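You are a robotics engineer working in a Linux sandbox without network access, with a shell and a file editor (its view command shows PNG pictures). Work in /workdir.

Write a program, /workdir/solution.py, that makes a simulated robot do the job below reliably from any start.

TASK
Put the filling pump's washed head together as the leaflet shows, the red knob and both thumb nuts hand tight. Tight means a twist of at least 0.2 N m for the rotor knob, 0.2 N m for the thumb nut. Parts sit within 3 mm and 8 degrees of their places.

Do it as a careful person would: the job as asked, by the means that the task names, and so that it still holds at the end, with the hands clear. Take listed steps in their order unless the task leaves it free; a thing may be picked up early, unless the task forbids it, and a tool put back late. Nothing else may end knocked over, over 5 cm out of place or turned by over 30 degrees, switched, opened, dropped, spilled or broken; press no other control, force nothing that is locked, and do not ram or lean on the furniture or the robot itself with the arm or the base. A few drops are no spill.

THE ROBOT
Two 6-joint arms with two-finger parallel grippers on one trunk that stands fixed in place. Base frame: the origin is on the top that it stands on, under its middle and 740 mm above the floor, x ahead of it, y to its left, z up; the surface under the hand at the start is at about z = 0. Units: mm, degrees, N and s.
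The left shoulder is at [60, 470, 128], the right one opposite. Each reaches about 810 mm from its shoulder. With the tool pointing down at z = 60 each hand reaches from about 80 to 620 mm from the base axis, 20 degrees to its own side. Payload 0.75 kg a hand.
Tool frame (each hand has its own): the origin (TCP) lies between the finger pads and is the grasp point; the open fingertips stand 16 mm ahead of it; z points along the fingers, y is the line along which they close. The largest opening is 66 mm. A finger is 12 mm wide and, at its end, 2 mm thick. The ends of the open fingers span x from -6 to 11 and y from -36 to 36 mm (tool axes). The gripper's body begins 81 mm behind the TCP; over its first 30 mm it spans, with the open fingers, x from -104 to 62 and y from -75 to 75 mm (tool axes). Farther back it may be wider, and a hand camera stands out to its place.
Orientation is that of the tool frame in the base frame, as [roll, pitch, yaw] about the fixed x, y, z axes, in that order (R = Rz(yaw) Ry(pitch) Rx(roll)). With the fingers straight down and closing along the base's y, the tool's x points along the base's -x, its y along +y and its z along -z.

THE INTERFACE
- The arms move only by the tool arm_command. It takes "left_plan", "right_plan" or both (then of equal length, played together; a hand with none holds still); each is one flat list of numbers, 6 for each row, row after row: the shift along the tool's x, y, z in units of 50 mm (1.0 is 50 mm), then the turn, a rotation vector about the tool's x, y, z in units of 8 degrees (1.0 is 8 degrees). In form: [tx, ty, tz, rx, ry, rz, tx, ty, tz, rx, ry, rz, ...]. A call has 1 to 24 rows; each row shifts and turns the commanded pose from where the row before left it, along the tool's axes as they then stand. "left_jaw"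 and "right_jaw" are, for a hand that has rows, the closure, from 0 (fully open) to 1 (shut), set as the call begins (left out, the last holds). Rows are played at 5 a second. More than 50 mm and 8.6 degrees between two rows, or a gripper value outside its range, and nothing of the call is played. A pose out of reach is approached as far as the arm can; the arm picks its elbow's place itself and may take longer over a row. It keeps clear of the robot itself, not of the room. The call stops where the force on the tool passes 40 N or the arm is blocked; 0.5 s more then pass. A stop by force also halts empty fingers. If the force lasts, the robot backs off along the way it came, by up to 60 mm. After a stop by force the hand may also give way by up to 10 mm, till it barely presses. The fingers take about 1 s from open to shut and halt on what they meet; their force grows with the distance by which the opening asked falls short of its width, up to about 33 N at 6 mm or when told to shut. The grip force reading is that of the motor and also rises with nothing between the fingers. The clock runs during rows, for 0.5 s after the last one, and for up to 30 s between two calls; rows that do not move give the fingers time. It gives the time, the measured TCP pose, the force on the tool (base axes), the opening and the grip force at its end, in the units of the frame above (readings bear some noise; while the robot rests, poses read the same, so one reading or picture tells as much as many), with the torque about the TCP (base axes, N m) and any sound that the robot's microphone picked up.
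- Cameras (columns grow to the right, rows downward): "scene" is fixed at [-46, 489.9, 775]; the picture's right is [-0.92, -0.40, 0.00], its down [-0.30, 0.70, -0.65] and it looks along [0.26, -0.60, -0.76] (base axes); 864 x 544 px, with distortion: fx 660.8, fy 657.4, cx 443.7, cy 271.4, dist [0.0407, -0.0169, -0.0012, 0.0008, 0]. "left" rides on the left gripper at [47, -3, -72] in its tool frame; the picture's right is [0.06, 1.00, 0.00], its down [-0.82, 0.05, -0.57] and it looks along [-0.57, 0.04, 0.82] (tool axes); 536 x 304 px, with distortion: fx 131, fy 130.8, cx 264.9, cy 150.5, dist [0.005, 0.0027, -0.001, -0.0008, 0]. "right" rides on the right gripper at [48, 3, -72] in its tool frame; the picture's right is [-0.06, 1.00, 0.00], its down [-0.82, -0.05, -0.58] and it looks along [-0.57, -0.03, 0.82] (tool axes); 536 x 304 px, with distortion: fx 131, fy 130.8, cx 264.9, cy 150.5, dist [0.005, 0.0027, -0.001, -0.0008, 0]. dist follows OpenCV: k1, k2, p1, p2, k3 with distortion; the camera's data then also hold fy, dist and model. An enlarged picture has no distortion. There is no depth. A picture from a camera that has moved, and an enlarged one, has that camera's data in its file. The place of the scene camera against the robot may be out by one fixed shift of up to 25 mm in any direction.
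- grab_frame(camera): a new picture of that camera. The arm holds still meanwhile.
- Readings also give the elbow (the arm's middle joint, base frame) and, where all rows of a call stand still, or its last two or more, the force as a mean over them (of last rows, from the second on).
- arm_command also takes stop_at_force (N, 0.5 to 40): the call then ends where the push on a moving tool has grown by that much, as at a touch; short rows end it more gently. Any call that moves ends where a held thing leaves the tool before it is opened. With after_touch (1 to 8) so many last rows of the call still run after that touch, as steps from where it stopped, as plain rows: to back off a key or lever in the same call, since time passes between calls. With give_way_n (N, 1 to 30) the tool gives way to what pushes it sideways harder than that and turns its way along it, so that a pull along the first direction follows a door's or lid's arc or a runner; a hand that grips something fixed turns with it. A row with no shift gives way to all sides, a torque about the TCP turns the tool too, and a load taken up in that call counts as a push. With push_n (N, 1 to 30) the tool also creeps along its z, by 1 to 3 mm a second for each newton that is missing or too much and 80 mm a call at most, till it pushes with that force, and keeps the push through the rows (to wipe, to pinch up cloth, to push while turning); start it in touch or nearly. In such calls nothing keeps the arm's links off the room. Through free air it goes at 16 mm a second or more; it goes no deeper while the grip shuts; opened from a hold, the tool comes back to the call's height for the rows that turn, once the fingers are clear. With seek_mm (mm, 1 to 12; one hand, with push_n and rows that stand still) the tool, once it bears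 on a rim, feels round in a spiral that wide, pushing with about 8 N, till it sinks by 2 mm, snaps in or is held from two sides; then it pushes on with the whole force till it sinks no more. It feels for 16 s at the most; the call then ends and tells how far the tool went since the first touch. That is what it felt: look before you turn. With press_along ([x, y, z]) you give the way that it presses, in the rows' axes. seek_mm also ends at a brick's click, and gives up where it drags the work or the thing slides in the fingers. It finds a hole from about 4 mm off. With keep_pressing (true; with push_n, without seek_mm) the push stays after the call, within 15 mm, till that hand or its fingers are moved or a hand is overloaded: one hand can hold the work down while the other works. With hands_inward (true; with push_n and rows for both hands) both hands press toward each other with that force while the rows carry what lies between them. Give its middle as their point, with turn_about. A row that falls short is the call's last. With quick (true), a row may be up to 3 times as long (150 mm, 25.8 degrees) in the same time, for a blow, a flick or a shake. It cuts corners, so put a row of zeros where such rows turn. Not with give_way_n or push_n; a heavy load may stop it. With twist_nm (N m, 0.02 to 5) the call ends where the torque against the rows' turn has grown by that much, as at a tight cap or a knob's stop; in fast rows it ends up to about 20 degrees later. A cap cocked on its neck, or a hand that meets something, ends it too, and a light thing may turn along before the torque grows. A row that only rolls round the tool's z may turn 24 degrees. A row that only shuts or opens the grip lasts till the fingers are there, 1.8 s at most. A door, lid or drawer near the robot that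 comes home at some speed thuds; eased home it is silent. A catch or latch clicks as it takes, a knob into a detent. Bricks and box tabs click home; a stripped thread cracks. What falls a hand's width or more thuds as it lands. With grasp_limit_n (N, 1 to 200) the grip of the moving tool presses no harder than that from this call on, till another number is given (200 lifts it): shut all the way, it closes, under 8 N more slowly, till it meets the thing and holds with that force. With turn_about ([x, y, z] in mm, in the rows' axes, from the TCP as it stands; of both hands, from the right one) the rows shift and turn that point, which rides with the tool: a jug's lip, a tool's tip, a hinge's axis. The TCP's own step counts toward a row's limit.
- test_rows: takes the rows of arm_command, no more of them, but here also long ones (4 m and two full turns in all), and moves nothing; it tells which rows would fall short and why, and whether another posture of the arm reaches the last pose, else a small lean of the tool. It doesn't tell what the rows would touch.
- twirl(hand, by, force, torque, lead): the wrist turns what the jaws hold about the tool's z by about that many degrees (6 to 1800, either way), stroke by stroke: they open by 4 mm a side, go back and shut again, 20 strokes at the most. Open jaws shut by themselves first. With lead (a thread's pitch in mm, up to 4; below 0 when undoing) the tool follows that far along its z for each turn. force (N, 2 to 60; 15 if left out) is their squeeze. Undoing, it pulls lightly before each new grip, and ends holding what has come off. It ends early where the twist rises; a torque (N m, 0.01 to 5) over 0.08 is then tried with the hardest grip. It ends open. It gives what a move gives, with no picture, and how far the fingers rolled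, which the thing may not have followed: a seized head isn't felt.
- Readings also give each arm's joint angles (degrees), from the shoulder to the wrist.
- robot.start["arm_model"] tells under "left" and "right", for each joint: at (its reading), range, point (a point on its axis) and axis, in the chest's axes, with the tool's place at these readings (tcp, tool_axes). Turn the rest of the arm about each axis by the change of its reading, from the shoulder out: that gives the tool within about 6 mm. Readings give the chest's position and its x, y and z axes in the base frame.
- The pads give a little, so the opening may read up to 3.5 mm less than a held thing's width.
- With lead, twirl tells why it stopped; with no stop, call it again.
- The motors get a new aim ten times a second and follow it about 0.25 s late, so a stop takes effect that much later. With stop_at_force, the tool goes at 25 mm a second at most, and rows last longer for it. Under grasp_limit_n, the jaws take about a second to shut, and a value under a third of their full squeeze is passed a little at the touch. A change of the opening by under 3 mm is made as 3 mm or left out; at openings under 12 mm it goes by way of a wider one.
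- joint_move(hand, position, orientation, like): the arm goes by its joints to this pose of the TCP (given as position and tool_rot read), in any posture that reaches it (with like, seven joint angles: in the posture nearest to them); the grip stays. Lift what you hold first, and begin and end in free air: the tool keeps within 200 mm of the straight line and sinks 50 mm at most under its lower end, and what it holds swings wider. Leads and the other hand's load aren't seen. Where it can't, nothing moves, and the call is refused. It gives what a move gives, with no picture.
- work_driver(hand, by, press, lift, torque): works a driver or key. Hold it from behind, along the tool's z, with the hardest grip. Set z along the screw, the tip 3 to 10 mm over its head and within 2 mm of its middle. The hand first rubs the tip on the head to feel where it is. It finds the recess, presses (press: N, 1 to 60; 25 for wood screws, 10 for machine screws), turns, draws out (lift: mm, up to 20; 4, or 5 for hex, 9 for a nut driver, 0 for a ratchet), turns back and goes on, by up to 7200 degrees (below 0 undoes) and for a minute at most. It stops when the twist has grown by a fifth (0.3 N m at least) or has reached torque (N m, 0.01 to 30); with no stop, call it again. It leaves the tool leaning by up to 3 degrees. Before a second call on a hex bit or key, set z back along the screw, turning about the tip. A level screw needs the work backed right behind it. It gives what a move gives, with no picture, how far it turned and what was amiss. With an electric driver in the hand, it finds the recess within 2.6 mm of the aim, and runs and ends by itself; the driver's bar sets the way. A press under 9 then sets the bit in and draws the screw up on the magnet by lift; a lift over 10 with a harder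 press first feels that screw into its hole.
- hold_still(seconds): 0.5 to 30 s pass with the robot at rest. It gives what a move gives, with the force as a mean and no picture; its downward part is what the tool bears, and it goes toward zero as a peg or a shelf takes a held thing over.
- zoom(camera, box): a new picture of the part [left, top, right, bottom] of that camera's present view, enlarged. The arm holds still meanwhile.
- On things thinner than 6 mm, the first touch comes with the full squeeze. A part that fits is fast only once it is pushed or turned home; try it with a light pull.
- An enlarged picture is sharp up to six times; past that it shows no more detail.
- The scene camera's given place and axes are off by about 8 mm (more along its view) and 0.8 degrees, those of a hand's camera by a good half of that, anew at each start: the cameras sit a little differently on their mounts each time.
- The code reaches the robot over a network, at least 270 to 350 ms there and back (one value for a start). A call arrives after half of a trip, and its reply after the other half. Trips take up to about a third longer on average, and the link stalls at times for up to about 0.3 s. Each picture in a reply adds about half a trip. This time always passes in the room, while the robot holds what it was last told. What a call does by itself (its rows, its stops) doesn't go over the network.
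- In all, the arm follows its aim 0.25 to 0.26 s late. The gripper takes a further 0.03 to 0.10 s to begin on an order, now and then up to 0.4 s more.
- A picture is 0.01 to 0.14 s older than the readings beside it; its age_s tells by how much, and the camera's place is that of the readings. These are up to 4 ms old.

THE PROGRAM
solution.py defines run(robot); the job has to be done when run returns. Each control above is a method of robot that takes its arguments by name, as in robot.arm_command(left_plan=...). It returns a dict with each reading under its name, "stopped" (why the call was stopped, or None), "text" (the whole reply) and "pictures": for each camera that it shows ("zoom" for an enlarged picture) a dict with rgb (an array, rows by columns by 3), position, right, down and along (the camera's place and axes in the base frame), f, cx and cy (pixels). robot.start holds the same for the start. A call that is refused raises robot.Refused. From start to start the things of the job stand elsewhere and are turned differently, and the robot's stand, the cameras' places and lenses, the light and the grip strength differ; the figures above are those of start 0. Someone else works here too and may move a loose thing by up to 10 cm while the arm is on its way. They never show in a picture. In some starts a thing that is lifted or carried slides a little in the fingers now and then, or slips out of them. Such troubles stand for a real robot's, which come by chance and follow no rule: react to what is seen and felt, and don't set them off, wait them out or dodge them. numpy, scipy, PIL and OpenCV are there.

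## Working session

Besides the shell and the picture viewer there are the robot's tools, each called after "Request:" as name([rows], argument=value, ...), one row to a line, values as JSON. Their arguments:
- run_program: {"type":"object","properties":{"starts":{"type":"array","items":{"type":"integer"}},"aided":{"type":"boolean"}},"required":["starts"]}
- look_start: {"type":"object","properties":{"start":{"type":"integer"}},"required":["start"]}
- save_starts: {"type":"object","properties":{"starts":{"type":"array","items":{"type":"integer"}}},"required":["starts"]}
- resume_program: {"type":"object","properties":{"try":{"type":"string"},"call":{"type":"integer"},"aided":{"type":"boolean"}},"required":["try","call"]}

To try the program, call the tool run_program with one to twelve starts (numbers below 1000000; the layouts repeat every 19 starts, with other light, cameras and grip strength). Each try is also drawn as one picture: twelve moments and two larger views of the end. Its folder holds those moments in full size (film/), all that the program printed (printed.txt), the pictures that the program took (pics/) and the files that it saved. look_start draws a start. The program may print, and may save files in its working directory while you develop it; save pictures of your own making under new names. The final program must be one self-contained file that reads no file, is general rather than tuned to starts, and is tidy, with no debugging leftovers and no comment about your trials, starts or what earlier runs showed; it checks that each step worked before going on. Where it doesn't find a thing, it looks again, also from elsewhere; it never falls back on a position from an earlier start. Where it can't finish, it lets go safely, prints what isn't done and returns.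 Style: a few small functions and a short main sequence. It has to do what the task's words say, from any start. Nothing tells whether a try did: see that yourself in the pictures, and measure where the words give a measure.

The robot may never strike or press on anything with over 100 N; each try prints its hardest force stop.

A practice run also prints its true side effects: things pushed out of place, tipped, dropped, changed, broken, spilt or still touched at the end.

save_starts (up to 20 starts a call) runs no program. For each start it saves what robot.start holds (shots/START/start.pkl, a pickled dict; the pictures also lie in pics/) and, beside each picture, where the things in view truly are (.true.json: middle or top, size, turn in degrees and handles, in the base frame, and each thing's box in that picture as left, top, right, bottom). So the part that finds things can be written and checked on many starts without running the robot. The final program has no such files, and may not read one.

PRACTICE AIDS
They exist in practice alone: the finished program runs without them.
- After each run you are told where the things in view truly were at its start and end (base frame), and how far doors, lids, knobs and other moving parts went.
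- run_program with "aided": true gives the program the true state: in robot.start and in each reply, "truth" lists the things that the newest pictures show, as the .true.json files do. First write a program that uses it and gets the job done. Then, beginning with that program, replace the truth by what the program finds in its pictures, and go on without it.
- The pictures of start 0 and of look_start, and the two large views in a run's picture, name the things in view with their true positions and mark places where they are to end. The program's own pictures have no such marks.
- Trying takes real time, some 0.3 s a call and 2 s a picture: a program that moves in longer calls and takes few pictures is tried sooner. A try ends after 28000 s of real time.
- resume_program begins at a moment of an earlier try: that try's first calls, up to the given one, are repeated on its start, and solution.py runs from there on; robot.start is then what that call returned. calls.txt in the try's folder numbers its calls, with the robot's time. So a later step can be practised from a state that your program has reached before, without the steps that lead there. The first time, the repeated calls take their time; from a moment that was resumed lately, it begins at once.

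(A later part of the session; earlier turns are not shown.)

View /workdir/runs/002_start0/leaf_s.png

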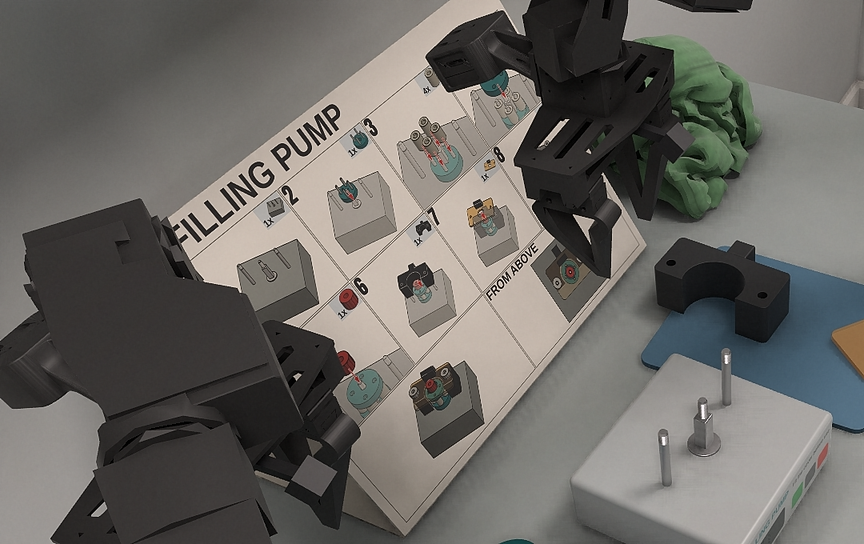

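View /workdir/runs/002_start0/pump.png

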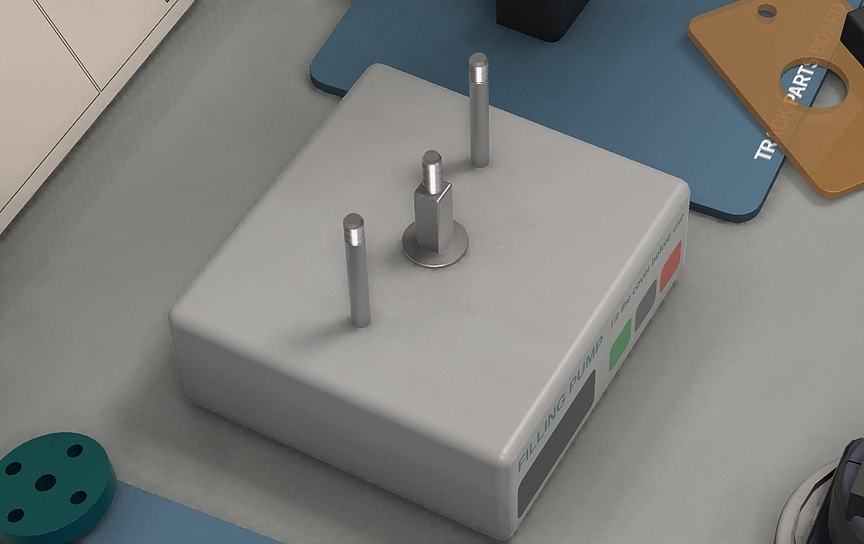

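View /workdir/runs/002_start0/track.png

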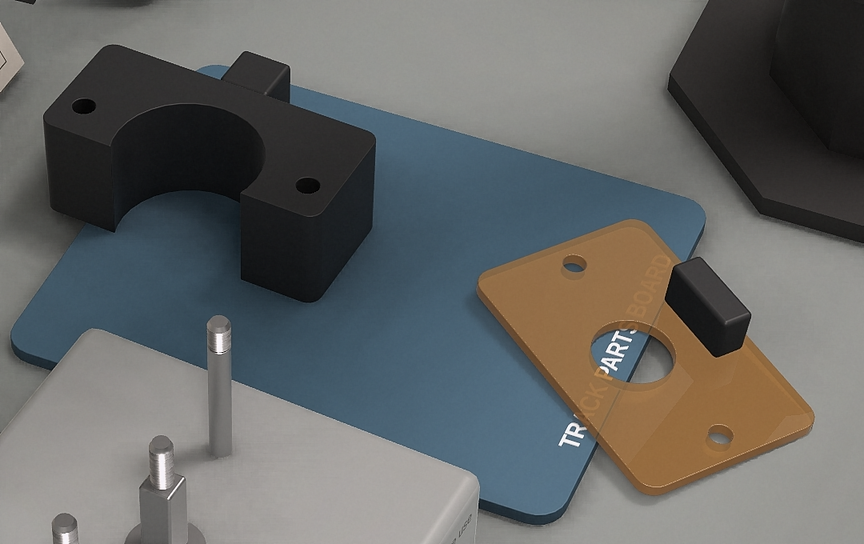

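View /workdir/runs/002_start0/rotor.png

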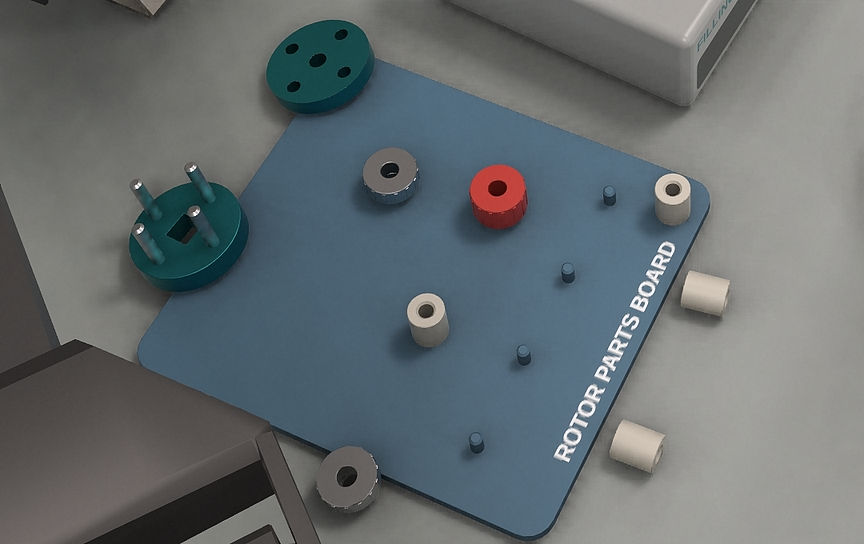

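View /workdir/runs/002_start0/rotor2.png

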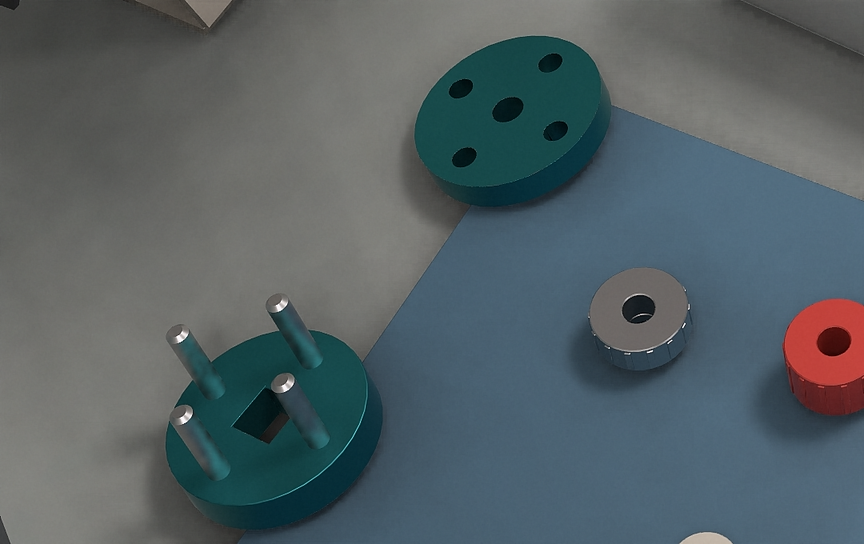

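View /workdir/runs/002_start0/film.png

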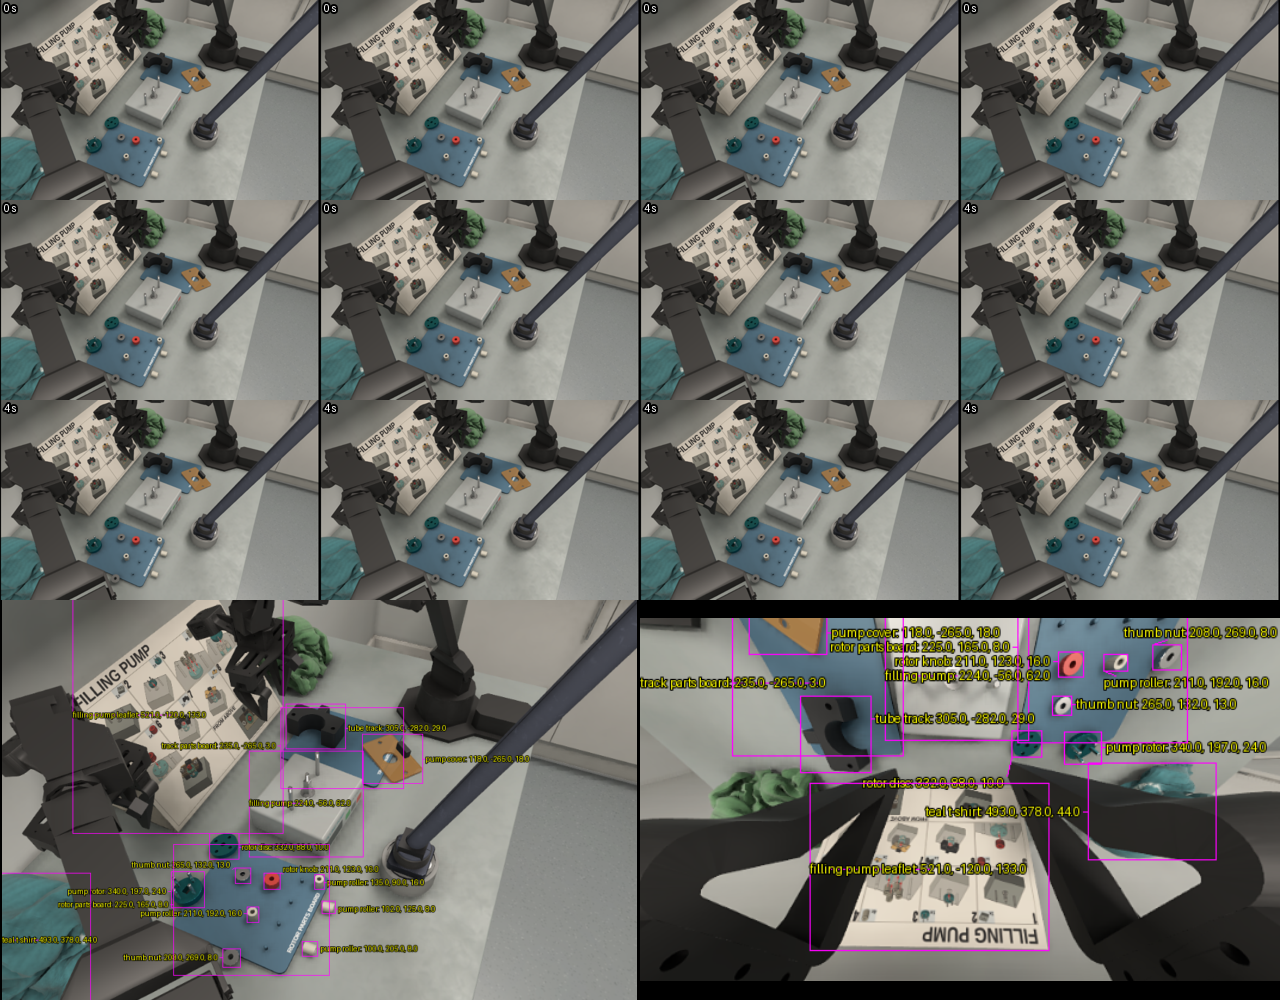

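```bash
cd /workdir; cat > /tmp/a.py <<'EOF'
import pickle, json, numpy as np, cv2
ims=[]
for s in range(19):
    d=pickle.load(open(f'shots/{s}/start.pkl','rb'))
    t=json.load(open(f'shots/{s}/pics/000_scene.true.json'))['things']
    p=d['pictures']['scene']
    print('==',s,'L',d['left_position'],'R',d['right_position'],'cam',p['position'],p['along'],p['f'],p['rgb'].shape,'chest',d['chest position'], d['arm_model']['left']['point'][0], d['arm_model']['right']['point'][0])
    for o in t:
        print('   ',o['name'],o['centre'],o.get('size'),o.get('yaw'),o.get('tilt'))
    ims.append(p['rgb'][:,:,::-1])
for k in range(0,19,4):
    g=ims[k:k+4]
    while len(g)<4:g.append(g[0]*0)
    cv2.imwrite(f'/tmp/m{k//4}.png',np.vstack([np.hstack(g[:2]),np.hstack(g[2:])]))
EOF
python3 /tmp/a.py
```

```text
== 0 L [319.0, 271.0, 271.8] R [284.2, -52.8, 269.6] cam [-46.  489.9 775. ] [ 0.2604 -0.5975 -0.7584] 660.8 (544, 864, 3) chest [-0.2, 0.0, 128.0] [60.0, 470.0, -48.0] [60.0, -470.0, -48.0]
    filling pump [224.0, -56.0, 62.0] [170.0, 160.0, 124.0] -94.0 0
    pump rotor [340.0, 197.0, 24.0] [54.0, 54.0, 39.0] 84.0 10
    pump roller [100.0, 205.0, 8.0] [17.0, 17.0, 20.0] 92.0 90
    pump roller [211.0, 192.0, 16.0] [17.0, 17.0, 20.0] -113.0 0
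    pump roller [102.0, 125.0, 8.0] [17.0, 17.0, 20.0] 98.0 90
    pump roller [135.0, 90.0, 16.0] [17.0, 17.0, 20.0] -170.0 0
    rotor disc [332.0, 88.0, 10.0] [54.0, 53.0, 9.0] 81.0 12
    tube track [305.0, -282.0, 29.0] [124.0, 78.0, 46.0] 176.0 0
    pump cover [118.0, -265.0, 18.0] [124.0, 82.0, 25.0] 144.0 5
    rotor knob [211.0, 123.0, 16.0] [26.0, 26.0, 20.0] -180.0 0
    thumb nut [208.0, 269.0, 8.0] [26.0, 26.0, 14.0] 119.0 7
    thumb nut [265.0, 132.0, 13.0] [26.0, 26.0, 14.0] 81.0 0
    rotor parts board [225.0, 165.0, 8.0] [190.0, 210.0, 16.0] -90.0 0
    filling pump leaflet [521.0, -120.0, 133.0] [420.0, 193.0, 265.0] -92.0 0
    teal t-shirt [493.0, 378.0, 44.0] None None None
    track parts board [235.0, -265.0, 3.0] [190.0, 230.0, 6.0] -90.0 0
== 1 L [241.7, 341.3, 362.2] R [300.4, -469.8, 325.1] cam [-218.8  461.4  829.4] [ 0.4914 -0.4599 -0.7397] 560.8 (544, 864, 3) chest [-0.1, 0.0, 128.1] [60.0, 470.0, -48.0] [60.0, -470.0, -48.0]
    filling pump [171.0, 41.0, 62.0] [170.0, 160.0, 124.0] 98.0 0
    pump rotor [280.0, 310.0, 26.0] [54.0, 54.0, 39.0] -78.0 0
    pump roller [111.0, 366.0, 10.0] [17.0, 17.0, 20.0] -24.0 0
    pump roller [172.0, 262.0, 16.0] [17.0, 17.0, 20.0] 81.0 0
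    pump roller [98.0, 272.0, 8.0] [17.0, 17.0, 20.0] 106.0 90
    pump roller [173.0, 350.0, 16.0] [17.0, 17.0, 20.0] 96.0 0
    rotor disc [263.0, 205.0, 11.0] [54.0, 53.0, 9.0] 179.0 0
    tube track [304.0, -165.0, 29.0] [124.0, 78.0, 46.0] -90.0 0
    pump cover [190.0, -138.0, 19.0] [124.0, 82.0, 25.0] -74.0 0
    rotor knob [217.0, 325.0, 16.0] [26.0, 26.0, 20.0] -90.0 0
    thumb nut [217.0, 265.0, 13.0] [26.0, 26.0, 14.0] -90.0 0
    thumb nut [124.0, 319.0, 13.0] [26.0, 26.0, 14.0] 176.0 0
    green t-shirt [481.0, -394.0, 46.0] None None None
    rotor parts board [225.0, 265.0, 8.0] [190.0, 210.0, 16.0] -90.0 0
    teal t-shirt [493.0, 477.0, 44.0] None None None
    track parts board [235.0, -165.0, 3.0] [190.0, 230.0, 6.0] -90.0 0
== 2 L [373.4, 358.7, 271.4] R [300.6, -470.1, 324.9] cam [-121.5  483.1  878.5] [ 0.3257 -0.4937 -0.8064] 689.2 (544, 864, 3) chest [0.0, -0.1, 128.1] [60.0, 470.0, -48.0] [60.0, -470.0, -48.0]
    filling pump [221.0, -60.0, 62.0] [170.0, 160.0, 124.0] -86.0 0
    pump rotor [323.0, 237.0, 26.0] [54.0, 54.0, 39.0] -58.0 0
    pump roller [141.0, 207.0, 16.0] [17.0, 17.0, 20.0] 170.0 0
    pump roller [126.0, 98.0, 16.0] [17.0, 17.0, 20.0] 170.0 0
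    pump roller [108.0, 268.0, 8.0] [17.0, 17.0, 20.0] 52.0 90
    pump roller [179.0, 259.0, 16.0] [17.0, 17.0, 20.0] -124.0 0
    rotor disc [237.0, 110.0, 11.0] [54.0, 53.0, 9.0] -96.0 0
    tube track [304.0, -265.0, 29.0] [124.0, 78.0, 46.0] -90.0 0
    pump cover [141.0, -323.0, 19.0] [124.0, 82.0, 25.0] 138.0 0
    rotor knob [231.0, 290.0, 12.0] [26.0, 26.0, 20.0] -175.0 90
    thumb nut [186.0, 186.0, 13.0] [26.0, 26.0, 14.0] -70.0 0
    thumb nut [170.0, 118.0, 13.0] [26.0, 26.0, 14.0] 141.0 0
    teal t-shirt [493.0, 377.0, 44.0] None None None
    green t-shirt [481.0, -494.0, 46.0] None None None
    rotor parts board [225.0, 165.0, 8.0] [190.0, 210.0, 16.0] -90.0 0
    track parts board [235.0, -265.0, 3.0] [190.0, 230.0, 6.0] -90.0 0
== 3 L [312.2, 278.5, 271.7] R [286.6, -36.1, 269.9] cam [-217.8  415.4  811.7] [ 0.4949 -0.434  -0.7528] 717.0 (544, 864, 3) chest [-0.1, 0.1, 128.0] [60.0, 470.0, -48.0] [60.0, -470.0, -48.0]
    filling pump [230.0, -52.0, 62.0] [170.0, 160.0, 124.0] -94.0 0
    pump rotor [273.0, 255.0, 26.0] [54.0, 54.0, 39.0] 83.0 0
    pump roller [135.0, 247.0, 16.0] [17.0, 17.0, 20.0] -14.0 0
    pump roller [199.0, 226.0, 16.0] [17.0, 17.0, 20.0] 123.0 0
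    pump roller [165.0, 142.0, 16.0] [17.0, 17.0, 20.0] -90.0 0
    pump roller [127.0, 138.0, 16.0] [17.0, 17.0, 20.0] -169.0 0
    rotor disc [335.0, 153.0, 10.0] [54.0, 53.0, 9.0] -113.0 11
    tube track [298.0, -361.0, 29.0] [124.0, 78.0, 46.0] -60.0 5
    pump cover [162.0, -218.0, 19.0] [124.0, 82.0, 25.0] -4.0 0
    rotor knob [159.0, 79.0, 16.0] [26.0, 26.0, 20.0] 140.0 0
    thumb nut [217.0, 165.0, 13.0] [26.0, 26.0, 14.0] -90.0 0
    thumb nut [214.0, 93.0, 13.0] [26.0, 26.0, 14.0] 85.0 0
    filling pump leaflet [496.0, 24.0, 133.0] [420.0, 193.0, 265.0] -92.0 0
    rotor parts board [225.0, 165.0, 8.0] [190.0, 210.0, 16.0] -90.0 0
    teal t-shirt [493.0, 377.0, 44.0] None None None
    track parts board [235.0, -265.0, 3.0] [190.0, 230.0, 6.0] -90.0 0
== 4 L [292.2, 299.9, 355.5] R [287.1, -32.2, 269.8] cam [-211.2  446.7  729.9] [ 0.5186 -0.4774 -0.7093] 627.7 (544, 864, 3) chest [-0.1, 0.1, 128.0] [60.0, 470.0, -48.0] [60.0, -470.0, -48.0]
    filling pump [225.0, -50.0, 62.0] [170.0, 160.0, 124.0] -90.0 0
    pump rotor [130.0, 262.0, 25.0] [54.0, 54.0, 39.0] -141.0 13
    pump roller [216.0, 116.0, 16.0] [17.0, 17.0, 20.0] 52.0 0
    pump roller [349.0, 213.0, 8.0] [17.0, 17.0, 20.0] 89.0 90
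    pump roller [204.0, 54.0, 8.0] [17.0, 17.0, 20.0] 176.0 90
    pump roller [165.0, 97.0, 16.0] [17.0, 17.0, 20.0] -90.0 0
    rotor disc [280.0, 120.0, 11.0] [54.0, 53.0, 9.0] -110.0 0
    tube track [304.0, -281.0, 29.0] [124.0, 78.0, 46.0] 92.0 0
    pump cover [158.0, -261.0, 19.0] [124.0, 82.0, 25.0] 55.0 0
    rotor knob [217.0, 225.0, 16.0] [26.0, 26.0, 20.0] -90.0 0
    thumb nut [112.0, 159.0, 10.0] [26.0, 26.0, 14.0] 116.0 30
    thumb nut [112.0, 107.0, 10.0] [26.0, 26.0, 14.0] 154.0 27
    filling pump leaflet [518.0, -13.0, 133.0] [420.0, 193.0, 265.0] -92.0 0
    rotor parts board [225.0, 165.0, 8.0] [190.0, 210.0, 16.0] -90.0 0
    track parts board [239.0, -267.0, 3.0] [190.0, 230.0, 6.0] -82.0 0
    teal t-shirt [493.0, 377.0, 44.0] None None None
== 5 L [414.8, 402.5, 271.2] R [286.7, -38.5, 269.6] cam [-235.1  699.9  641.8] [ 0.5355 -0.6731 -0.51  ] 734.1 (544, 864, 3) chest [0.1, 0.1, 127.8] [60.0, 470.0, -48.0] [60.0, -470.0, -48.0]
    filling pump [225.0, -50.0, 62.0] [170.0, 160.0, 124.0] -90.0 0
    pump rotor [280.0, 210.0, 26.0] [54.0, 54.0, 39.0] -78.0 0
    pump roller [220.0, 55.0, 8.0] [17.0, 17.0, 20.0] 5.0 90
    pump roller [99.0, 102.0, 8.0] [17.0, 17.0, 20.0] 93.0 90
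    pump roller [107.0, 122.0, 8.0] [17.0, 17.0, 20.0] 128.0 90
    pump roller [164.0, 257.0, 16.0] [17.0, 17.0, 20.0] -11.0 0
    rotor disc [329.0, 119.0, 11.0] [54.0, 53.0, 9.0] 167.0 0
    tube track [289.0, -228.0, 29.0] [124.0, 78.0, 46.0] 76.0 0
    pump cover [143.0, -267.0, 19.0] [124.0, 82.0, 25.0] 57.0 0
    rotor knob [206.0, 197.0, 16.0] [26.0, 26.0, 20.0] 32.0 0
    thumb nut [113.0, 201.0, 10.0] [26.0, 26.0, 14.0] 82.0 40
    thumb nut [217.0, 105.0, 13.0] [26.0, 26.0, 14.0] -90.0 0
    teal t-shirt [493.0, 377.0, 44.0] None None None
    filling pump leaflet [492.0, -118.0, 133.0] [420.0, 193.0, 265.0] -91.0 0
    rotor parts board [225.0, 165.0, 8.0] [190.0, 210.0, 16.0] -90.0 0
    track parts board [235.0, -265.0, 3.0] [190.0, 230.0, 6.0] -90.0 0
== 6 L [343.6, 362.4, 271.8] R [300.9, -470.4, 325.2] cam [-331.4 -612.2  718.4] [ 0.5739  0.5795 -0.5787] 673.9 (544, 864, 3) chest [0.1, 0.1, 127.9] [60.0, 470.0, -48.0] [60.0, -470.0, -48.0]
    filling pump [225.0, 0.0, 62.0] [170.0, 160.0, 124.0] -90.0 0
    pump rotor [315.0, 303.0, 26.0] [54.0, 54.0, 39.0] -53.0 0
    pump roller [327.0, 226.0, 16.0] [17.0, 17.0, 20.0] 126.0 0
    pump roller [126.0, 247.0, 16.0] [17.0, 17.0, 20.0] -90.0 0
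    pump roller [135.0, 320.0, 10.0] [17.0, 17.0, 20.0] -180.0 0
    pump roller [246.0, 254.0, 16.0] [17.0, 17.0, 20.0] 46.0 0
    rotor disc [297.0, 135.0, 11.0] [54.0, 53.0, 9.0] 58.0 0
    tube track [292.0, -166.0, 29.0] [124.0, 78.0, 46.0] 98.0 0
    pump cover [120.0, -204.0, 19.0] [124.0, 82.0, 25.0] 90.0 9
    rotor knob [93.0, 213.0, 12.0] [26.0, 26.0, 20.0] 79.0 90
    thumb nut [169.0, 266.0, 13.0] [26.0, 26.0, 14.0] -43.0 0
    thumb nut [193.0, 144.0, 13.0] [26.0, 26.0, 14.0] -173.0 0
    teal t-shirt [493.0, 427.0, 44.0] None None None
    rotor parts board [225.0, 215.0, 8.0] [190.0, 210.0, 16.0] -90.0 0
    green t-shirt [481.0, -444.0, 46.0] None None None
    track parts board [235.0, -215.0, 3.0] [190.0, 230.0, 6.0] -90.0 0
== 7 L [273.0, 224.5, 314.1] R [279.5, -70.9, 270.0] cam [-127.1  322.6  819.4] [ 0.3997 -0.3771 -0.8355] 676.8 (544, 864, 3) chest [-0.2, -0.0, 128.1] [60.0, 470.0, -48.0] [60.0, -470.0, -48.0]
    filling pump [225.0, -50.0, 62.0] [170.0, 160.0, 124.0] -90.0 0
    pump rotor [124.0, 108.0, 26.0] [54.0, 54.0, 39.0] 0.0 0
    pump roller [260.0, 95.0, 16.0] [17.0, 17.0, 20.0] -87.0 0
    pump roller [322.0, 157.0, 16.0] [17.0, 17.0, 20.0] -54.0 0
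    pump roller [340.0, 211.0, 10.0] [17.0, 17.0, 20.0] 125.0 0
    pump roller [213.0, 164.0, 16.0] [17.0, 17.0, 20.0] 76.0 0
    rotor disc [333.0, 104.0, 10.0] [54.0, 53.0, 9.0] 95.0 12
    tube track [302.0, -218.0, 29.0] [124.0, 78.0, 46.0] -92.0 0
    pump cover [164.0, -287.0, 19.0] [124.0, 82.0, 25.0] -123.0 0
    rotor knob [271.0, 141.0, 16.0] [26.0, 26.0, 20.0] -28.0 0
    thumb nut [113.0, 229.0, 10.0] [26.0, 26.0, 14.0] 149.0 39
    thumb nut [232.0, 230.0, 13.0] [26.0, 26.0, 14.0] -144.0 0
    filling pump leaflet [513.0, -87.0, 133.0] [420.0, 193.0, 265.0] -94.0 0
    rotor parts board [225.0, 165.0, 8.0] [190.0, 210.0, 16.0] -90.0 0
    track parts board [235.0, -265.0, 3.0] [190.0, 230.0, 6.0] -90.0 0
    teal t-shirt [493.0, 378.0, 44.0] None None None
== 8 L [381.1, 407.5, 272.7] R [300.9, -469.2, 325.1] cam [-58.3 488.1 844.8] [ 0.3721 -0.479  -0.7951] 675.0 (544, 864, 3) chest [0.1, -0.1, 128.0] [60.0, 470.0, -48.0] [60.0, -470.0, -48.0]
    filling pump [340.0, 4.0, 62.0] [170.0, 160.0, 124.0] -6.0 0
    pump rotor [404.0, 291.0, 26.0] [54.0, 54.0, 39.0] -10.0 0
    pump roller [261.0, 126.0, 16.0] [17.0, 17.0, 20.0] 33.0 0
    pump roller [257.0, 291.0, 16.0] [17.0, 17.0, 20.0] 141.0 0
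    pump roller [368.0, 230.0, 16.0] [17.0, 17.0, 20.0] -106.0 0
    pump roller [221.0, 149.0, 16.0] [17.0, 17.0, 20.0] -164.0 0
    rotor disc [380.0, 170.0, 11.0] [54.0, 53.0, 9.0] -110.0 0
    tube track [404.0, -215.0, 29.0] [124.0, 78.0, 46.0] -90.0 0
    pump cover [253.0, -258.0, 19.0] [124.0, 82.0, 25.0] 176.0 0
    rotor knob [254.0, 227.0, 16.0] [26.0, 26.0, 20.0] 77.0 0
    thumb nut [316.0, 228.0, 13.0] [26.0, 26.0, 14.0] 95.0 0
    thumb nut [303.0, 151.0, 13.0] [26.0, 26.0, 14.0] -149.0 0
    teal t-shirt [593.0, 427.0, 44.0] None None None
    rotor parts board [325.0, 215.0, 8.0] [190.0, 210.0, 16.0] -90.0 0
    green t-shirt [581.0, -444.0, 46.0] None None None
    track parts board [335.0, -215.0, 3.0] [190.0, 230.0, 6.0] -90.0 0
== 9 L [285.3, 305.7, 337.3] R [300.6, -470.3, 324.8] cam [-249.2  553.7  681.3] [ 0.5392 -0.5944 -0.5966] 638.2 (544, 864, 3) chest [0.0, 0.2, 127.9] [60.0, 470.0, -48.0] [60.0, -470.0, -48.0]
    filling pump [171.0, -37.0, 62.0] [170.0, 160.0, 124.0] -89.0 0
    pump rotor [265.0, 258.0, 26.0] [54.0, 54.0, 39.0] 32.0 0
    pump roller [138.0, 259.0, 16.0] [17.0, 17.0, 20.0] -115.0 0
    pump roller [177.0, 175.0, 16.0] [17.0, 17.0, 20.0] 169.0 0
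    pump roller [278.0, 121.0, 16.0] [17.0, 17.0, 20.0] 67.0 0
    pump roller [50.0, 174.0, 8.0] [17.0, 17.0, 20.0] 85.0 90
    rotor disc [197.0, 102.0, 11.0] [54.0, 53.0, 9.0] 91.0 0
    tube track [308.0, -327.0, 29.0] [124.0, 78.0, 46.0] 14.0 5
    pump cover [117.0, -287.0, 19.0] [124.0, 82.0, 25.0] -68.0 0
    rotor knob [75.0, 216.0, 16.0] [26.0, 26.0, 20.0] 32.0 0
    thumb nut [248.0, 182.0, 13.0] [26.0, 26.0, 14.0] -91.0 0
    thumb nut [80.0, 134.0, 13.0] [26.0, 26.0, 14.0] 93.0 0
    green t-shirt [431.0, -494.0, 46.0] None None None
    teal t-shirt [443.0, 377.0, 44.0] None None None
    rotor parts board [175.0, 165.0, 8.0] [190.0, 210.0, 16.0] -90.0 0
    track parts board [185.0, -265.0, 3.0] [190.0, 230.0, 6.0] -90.0 0
== 10 L [301.6, 183.3, 297.5] R [284.9, -46.8, 269.6] cam [-228.7 -698.5 1039.9] [ 0.3668  0.5473 -0.7523] 734.1 (544, 864, 3) chest [-0.0, -0.0, 128.1] [60.0, 470.0, -48.0] [60.0, -470.0, -48.0]
    filling pump [275.0, -50.0, 62.0] [170.0, 160.0, 124.0] -90.0 0
    pump rotor [330.0, 210.0, 26.0] [54.0, 54.0, 39.0] -78.0 0
    pump roller [373.0, 268.0, 10.0] [17.0, 17.0, 20.0] -159.0 0
    pump roller [265.0, 125.0, 16.0] [17.0, 17.0, 20.0] -132.0 0
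    pump roller [210.0, 278.0, 8.0] [17.0, 17.0, 20.0] 10.0 90
    pump roller [304.0, 51.0, 8.0] [17.0, 17.0, 20.0] 178.0 90
    rotor disc [375.0, 80.0, 11.0] [54.0, 53.0, 9.0] -99.0 0
    tube track [365.0, -228.0, 29.0] [124.0, 78.0, 46.0] 77.0 0
    pump cover [210.0, -293.0, 19.0] [124.0, 82.0, 25.0] 137.0 0
    rotor knob [267.0, 225.0, 16.0] [26.0, 26.0, 20.0] -90.0 0
    thumb nut [171.0, 188.0, 13.0] [26.0, 26.0, 14.0] 144.0 0
    thumb nut [251.0, 168.0, 13.0] [26.0, 26.0, 14.0] 99.0 0
    rotor parts board [275.0, 165.0, 8.0] [190.0, 210.0, 16.0] -90.0 0
    filling pump leaflet [556.0, 23.0, 133.0] [420.0, 193.0, 265.0] -90.0 0
    track parts board [287.0, -267.0, 3.0] [190.0, 230.0, 6.0] -93.0 0
    teal t-shirt [543.0, 378.0, 44.0] None None None
== 11 L [297.3, 294.6, 272.2] R [287.1, -31.4, 269.8] cam [-497.3  746.3  838.5] [ 0.5721 -0.5955 -0.564 ] 734.1 (544, 864, 3) chest [-0.0, 0.1, 128.1] [60.0, 470.0, -48.0] [60.0, -470.0, -48.0]
    filling pump [225.0, -50.0, 62.0] [170.0, 160.0, 124.0] -90.0 0
    pump rotor [316.0, 244.0, 26.0] [54.0, 54.0, 39.0] -14.0 0
    pump roller [187.0, 85.0, 16.0] [17.0, 17.0, 20.0] -67.0 0
    pump roller [102.0, 240.0, 8.0] [17.0, 17.0, 20.0] -84.0 90
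    pump roller [222.0, 125.0, 16.0] [17.0, 17.0, 20.0] 108.0 0
    pump roller [133.0, 104.0, 16.0] [17.0, 17.0, 20.0] 47.0 0
    rotor disc [298.0, 95.0, 11.0] [54.0, 53.0, 9.0] 24.0 0
    tube track [304.0, -265.0, 29.0] [124.0, 78.0, 46.0] -90.0 0
    pump cover [166.0, -230.0, 19.0] [124.0, 82.0, 25.0] -58.0 0
    rotor knob [244.0, 202.0, 16.0] [26.0, 26.0, 20.0] 2.0 0
    thumb nut [321.0, 162.0, 13.0] [26.0, 26.0, 14.0] 63.0 0
    thumb nut [111.0, 176.0, 8.0] [26.0, 26.0, 14.0] -62.0 7
    filling pump leaflet [497.0, -27.0, 133.0] [420.0, 193.0, 265.0] -92.0 0
    rotor parts board [225.0, 165.0, 8.0] [190.0, 210.0, 16.0] -90.0 0
    teal t-shirt [493.0, 377.0, 44.0] None None None
    track parts board [235.0, -265.0, 3.0] [190.0, 230.0, 6.0] -90.0 0
== 12 L [307.7, 283.7, 330.1] R [287.1, -29.2, 269.7] cam [-102.3  476.9  762.8] [ 0.3775 -0.5357 -0.7553] 614.5 (544, 864, 3) chest [-0.0, -0.2, 128.1] [60.0, 470.0, -48.0] [60.0, -470.0, -48.0]
    filling pump [224.0, -51.0, 62.0] [170.0, 160.0, 124.0] -85.0 0
    pump rotor [328.0, 199.0, 26.0] [54.0, 54.0, 39.0] 22.0 0
    pump roller [108.0, 118.0, 8.0] [17.0, 17.0, 20.0] 90.0 90
    pump roller [255.0, 202.0, 16.0] [17.0, 17.0, 20.0] -149.0 0
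    pump roller [165.0, 258.0, 16.0] [17.0, 17.0, 20.0] 93.0 0
    pump roller [112.0, 255.0, 10.0] [17.0, 17.0, 20.0] -47.0 0
    rotor disc [281.0, 117.0, 11.0] [54.0, 53.0, 9.0] -111.0 0
    tube track [329.0, -230.0, 29.0] [124.0, 78.0, 46.0] 91.0 0
    pump cover [118.0, -279.0, 18.0] [124.0, 82.0, 25.0] 149.0 5
    rotor knob [207.0, 285.0, 12.0] [26.0, 26.0, 20.0] 10.0 90
    thumb nut [156.0, 79.0, 13.0] [26.0, 26.0, 14.0] -91.0 0
    thumb nut [218.0, 104.0, 13.0] [26.0, 26.0, 14.0] -91.0 0
    filling pump leaflet [499.0, -73.0, 133.0] [420.0, 193.0, 265.0] -95.0 0
    rotor parts board [227.0, 164.0, 8.0] [190.0, 210.0, 16.0] -91.0 0
    teal t-shirt [493.0, 377.0, 44.0] None None None
    track parts board [235.0, -265.0, 3.0] [190.0, 230.0, 6.0] -90.0 0
== 13 L [365.5, 391.3, 303.1] R [300.9, -470.1, 324.9] cam [-426.9  548.4  703. ] [ 0.6084 -0.5709 -0.5513] 734.1 (544, 864, 3) chest [-0.0, 0.1, 128.2] [60.0, 470.0, -48.0] [60.0, -470.0, -48.0]
    filling pump [198.0, -44.0, 62.0] [170.0, 160.0, 124.0] 87.0 0
    pump rotor [292.0, 240.0, 24.0] [54.0, 54.0, 39.0] 23.0 10
    pump roller [129.0, 176.0, 16.0] [17.0, 17.0, 20.0] 120.0 0
    pump roller [138.0, 279.0, 8.0] [17.0, 17.0, 20.0] 175.0 90
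    pump roller [73.0, 203.0, 16.0] [17.0, 17.0, 20.0] -73.0 0
    pump roller [240.0, 81.0, 16.0] [17.0, 17.0, 20.0] 86.0 0
    rotor disc [264.0, 148.0, 11.0] [54.0, 53.0, 9.0] -129.0 0
    tube track [244.0, -212.0, 29.0] [124.0, 78.0, 46.0] -14.0 0
    pump cover [82.0, -292.0, 19.0] [124.0, 82.0, 25.0] -32.0 0
    rotor knob [81.0, 104.0, 16.0] [26.0, 26.0, 20.0] 156.0 0
    thumb nut [167.0, 165.0, 13.0] [26.0, 26.0, 14.0] -90.0 0
    thumb nut [79.0, 160.0, 13.0] [26.0, 26.0, 14.0] -169.0 0
    teal t-shirt [443.0, 377.0, 44.0] None None None
    green t-shirt [431.0, -494.0, 46.0] None None None
    track parts board [181.0, -266.0, 3.0] [190.0, 230.0, 6.0] -87.0 0
    rotor parts board [175.0, 165.0, 8.0] [190.0, 210.0, 16.0] -90.0 0
== 14 L [377.8, 387.1, 271.3] R [300.5, -469.6, 325.0] cam [-234.   547.1  797.2] [ 0.4583 -0.5894 -0.6652] 638.5 (544, 864, 3) chest [0.0, 0.1, 127.9] [60.0, 470.0, -48.0] [60.0, -470.0, -48.0]
    filling pump [226.0, -55.0, 62.0] [170.0, 160.0, 124.0] -85.0 0
    pump rotor [282.0, 256.0, 26.0] [54.0, 54.0, 39.0] -64.0 0
    pump roller [151.0, 277.0, 8.0] [17.0, 17.0, 20.0] -3.0 90
    pump roller [111.0, 161.0, 10.0] [17.0, 17.0, 20.0] 176.0 0
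    pump roller [165.0, 142.0, 16.0] [17.0, 17.0, 20.0] -90.0 0
    pump roller [148.0, 89.0, 16.0] [17.0, 17.0, 20.0] -25.0 0
    rotor disc [341.0, 177.0, 9.0] [54.0, 53.0, 9.0] -4.0 9
    tube track [317.0, -265.0, 29.0] [124.0, 78.0, 46.0] 84.0 0
    pump cover [126.0, -242.0, 19.0] [124.0, 82.0, 25.0] 17.0 0
    rotor knob [106.0, 211.0, 10.0] [26.0, 26.0, 20.0] 42.0 0
    thumb nut [217.0, 165.0, 13.0] [26.0, 26.0, 14.0] -90.0 0
    thumb nut [217.0, 105.0, 13.0] [26.0, 26.0, 14.0] -90.0 0
    teal t-shirt [493.0, 377.0, 44.0] None None None
    green t-shirt [481.0, -494.0, 46.0] None None None
    rotor parts board [225.0, 165.0, 8.0] [190.0, 210.0, 16.0] -90.0 0
    track parts board [235.0, -265.0, 3.0] [190.0, 230.0, 6.0] -90.0 0
== 15 L [297.9, 360.5, 273.1] R [300.7, -469.4, 325.3] cam [-57.3 395.7 901.5] [ 0.2341 -0.4453 -0.8642] 640.8 (544, 864, 3) chest [0.0, 0.0, 127.8] [60.0, 470.0, -48.0] [60.0, -470.0, -48.0]
    filling pump [189.0, -55.0, 62.0] [170.0, 160.0, 124.0] 98.0 0
    pump rotor [334.0, 228.0, 25.0] [54.0, 54.0, 39.0] -78.0 13
    pump roller [150.0, 189.0, 16.0] [17.0, 17.0, 20.0] -87.0 0
    pump roller [234.0, 278.0, 8.0] [17.0, 17.0, 20.0] 171.0 90
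    pump roller [248.0, 195.0, 16.0] [17.0, 17.0, 20.0] 133.0 0
    pump roller [141.0, 109.0, 16.0] [17.0, 17.0, 20.0] 35.0 0
    rotor disc [332.0, 123.0, 10.0] [54.0, 53.0, 9.0] -115.0 12
    tube track [315.0, -251.0, 29.0] [124.0, 78.0, 46.0] 79.0 0
    pump cover [133.0, -281.0, 19.0] [124.0, 82.0, 25.0] 97.0 0
    rotor knob [205.0, 199.0, 16.0] [26.0, 26.0, 20.0] -57.0 0
    thumb nut [115.0, 246.0, 11.0] [26.0, 26.0, 14.0] -169.0 40
    thumb nut [168.0, 253.0, 13.0] [26.0, 26.0, 14.0] -140.0 0
    teal t-shirt [493.0, 377.0, 44.0] None None None
    green t-shirt [481.0, -494.0, 46.0] None None None
    rotor parts board [225.0, 165.0, 8.0] [190.0, 210.0, 16.0] -90.0 0
    track parts board [235.0, -265.0, 3.0] [190.0, 230.0, 6.0] -90.0 0
== 16 L [389.3, 429.3, 271.4] R [300.7, -469.4, 324.9] cam [-416.   535.8  707.2] [ 0.6089 -0.5587 -0.5631] 731.1 (544, 864, 3) chest [-0.1, 0.1, 128.0] [60.0, 470.0, -48.0] [60.0, -470.0, -48.0]
    filling pump [228.0, -45.0, 62.0] [170.0, 160.0, 124.0] -88.0 0
    pump rotor [297.0, 246.0, 26.0] [54.0, 54.0, 39.0] 105.0 0
    pump roller [210.0, 117.0, 16.0] [17.0, 17.0, 20.0] -174.0 0
    pump roller [128.0, 279.0, 8.0] [17.0, 17.0, 20.0] 6.0 90
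    pump roller [250.0, 82.0, 16.0] [17.0, 17.0, 20.0] 175.0 0
    pump roller [137.0, 97.0, 16.0] [17.0, 17.0, 20.0] 89.0 0
    rotor disc [321.0, 163.0, 11.0] [54.0, 53.0, 9.0] -3.0 0
    tube track [268.0, -280.0, 29.0] [124.0, 78.0, 46.0] -120.0 0
    pump cover [117.0, -327.0, 19.0] [124.0, 82.0, 25.0] -58.0 0
    rotor knob [190.0, 241.0, 16.0] [26.0, 26.0, 20.0] 100.0 0
    thumb nut [217.0, 165.0, 13.0] [26.0, 26.0, 14.0] -90.0 0
    thumb nut [115.0, 184.0, 11.0] [26.0, 26.0, 14.0] 66.0 43
    teal t-shirt [493.0, 377.0, 44.0] None None None
    green t-shirt [481.0, -494.0, 46.0] None None None
    track parts board [235.0, -265.0, 3.0] [190.0, 230.0, 6.0] -90.0 0
    rotor parts board [225.0, 165.0, 8.0] [190.0, 210.0, 16.0] -90.0 0
== 17 L [333.7, 251.3, 272.7] R [283.6, -52.9, 270.7] cam [ -10.1  -87.7 1010.6] [ 0.3003  0.0795 -0.9505] 734.1 (544, 864, 3) chest [0.0, -0.1, 128.0] [60.0, 470.0, -48.0] [60.0, -470.0, -48.0]
    filling pump [352.0, -51.0, 62.0] [170.0, 160.0, 124.0] 167.0 0
    pump rotor [394.0, 216.0, 26.0] [54.0, 54.0, 39.0] -145.0 0
    pump roller [205.0, 185.0, 8.0] [17.0, 17.0, 20.0] 91.0 90
    pump roller [210.0, 133.0, 10.0] [17.0, 17.0, 20.0] -92.0 0
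    pump roller [265.0, 142.0, 16.0] [17.0, 17.0, 20.0] -90.0 0
    pump roller [215.0, 270.0, 10.0] [17.0, 17.0, 20.0] 100.0 0
    rotor disc [380.0, 120.0, 11.0] [54.0, 53.0, 9.0] -110.0 0
    tube track [398.0, -283.0, 29.0] [124.0, 78.0, 46.0] 58.0 0
    pump cover [269.0, -317.0, 19.0] [124.0, 82.0, 25.0] -86.0 0
    rotor knob [295.0, 225.0, 16.0] [26.0, 26.0, 20.0] 111.0 0
    thumb nut [317.0, 165.0, 13.0] [26.0, 26.0, 14.0] -90.0 0
    thumb nut [295.0, 100.0, 13.0] [26.0, 26.0, 14.0] 20.0 0
    rotor parts board [325.0, 165.0, 8.0] [190.0, 210.0, 16.0] -90.0 0
    track parts board [335.0, -261.0, 3.0] [190.0, 230.0, 6.0] -90.0 0
    filling pump leaflet [592.0, -47.0, 133.0] [420.0, 193.0, 265.0] -89.0 0
    teal t-shirt [593.0, 377.0, 44.0] None None None
== 18 L [351.3, 374.9, 272.8] R [300.5, -470.1, 324.8] cam [ -66.3  -40.4 1081.2] [ 0.217  -0.0197 -0.976 ] 674.9 (544, 864, 3) chest [-0.1, -0.0, 128.0] [60.0, 470.0, -48.0] [60.0, -470.0, -48.0]
    filling pump [183.0, 2.0, 62.0] [170.0, 160.0, 124.0] -173.0 0
    pump rotor [280.0, 260.0, 26.0] [54.0, 54.0, 39.0] -78.0 0
    pump roller [165.0, 282.0, 16.0] [17.0, 17.0, 20.0] -90.0 0
    pump roller [142.0, 139.0, 16.0] [17.0, 17.0, 20.0] -97.0 0
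    pump roller [174.0, 204.0, 16.0] [17.0, 17.0, 20.0] 166.0 0
    pump roller [126.0, 221.0, 16.0] [17.0, 17.0, 20.0] -44.0 0
    rotor disc [296.0, 170.0, 11.0] [54.0, 53.0, 9.0] 79.0 0
    tube track [304.0, -204.0, 29.0] [124.0, 78.0, 46.0] -90.0 0
    pump cover [163.0, -288.0, 19.0] [124.0, 82.0, 25.0] 146.0 0
    rotor knob [125.0, 332.0, 12.0] [26.0, 26.0, 20.0] -161.0 90
    thumb nut [217.0, 215.0, 13.0] [26.0, 26.0, 14.0] -90.0 0
    thumb nut [184.0, 151.0, 13.0] [26.0, 26.0, 14.0] -122.0 0
    teal t-shirt [493.0, 427.0, 44.0] None None None
    green t-shirt [481.0, -444.0, 46.0] None None None
    rotor parts board [225.0, 215.0, 8.0] [190.0, 210.0, 16.0] -90.0 0
    filling pump leaflet [501.0, 48.0, 133.0] [420.0, 193.0, 265.0] -86.0 0
```

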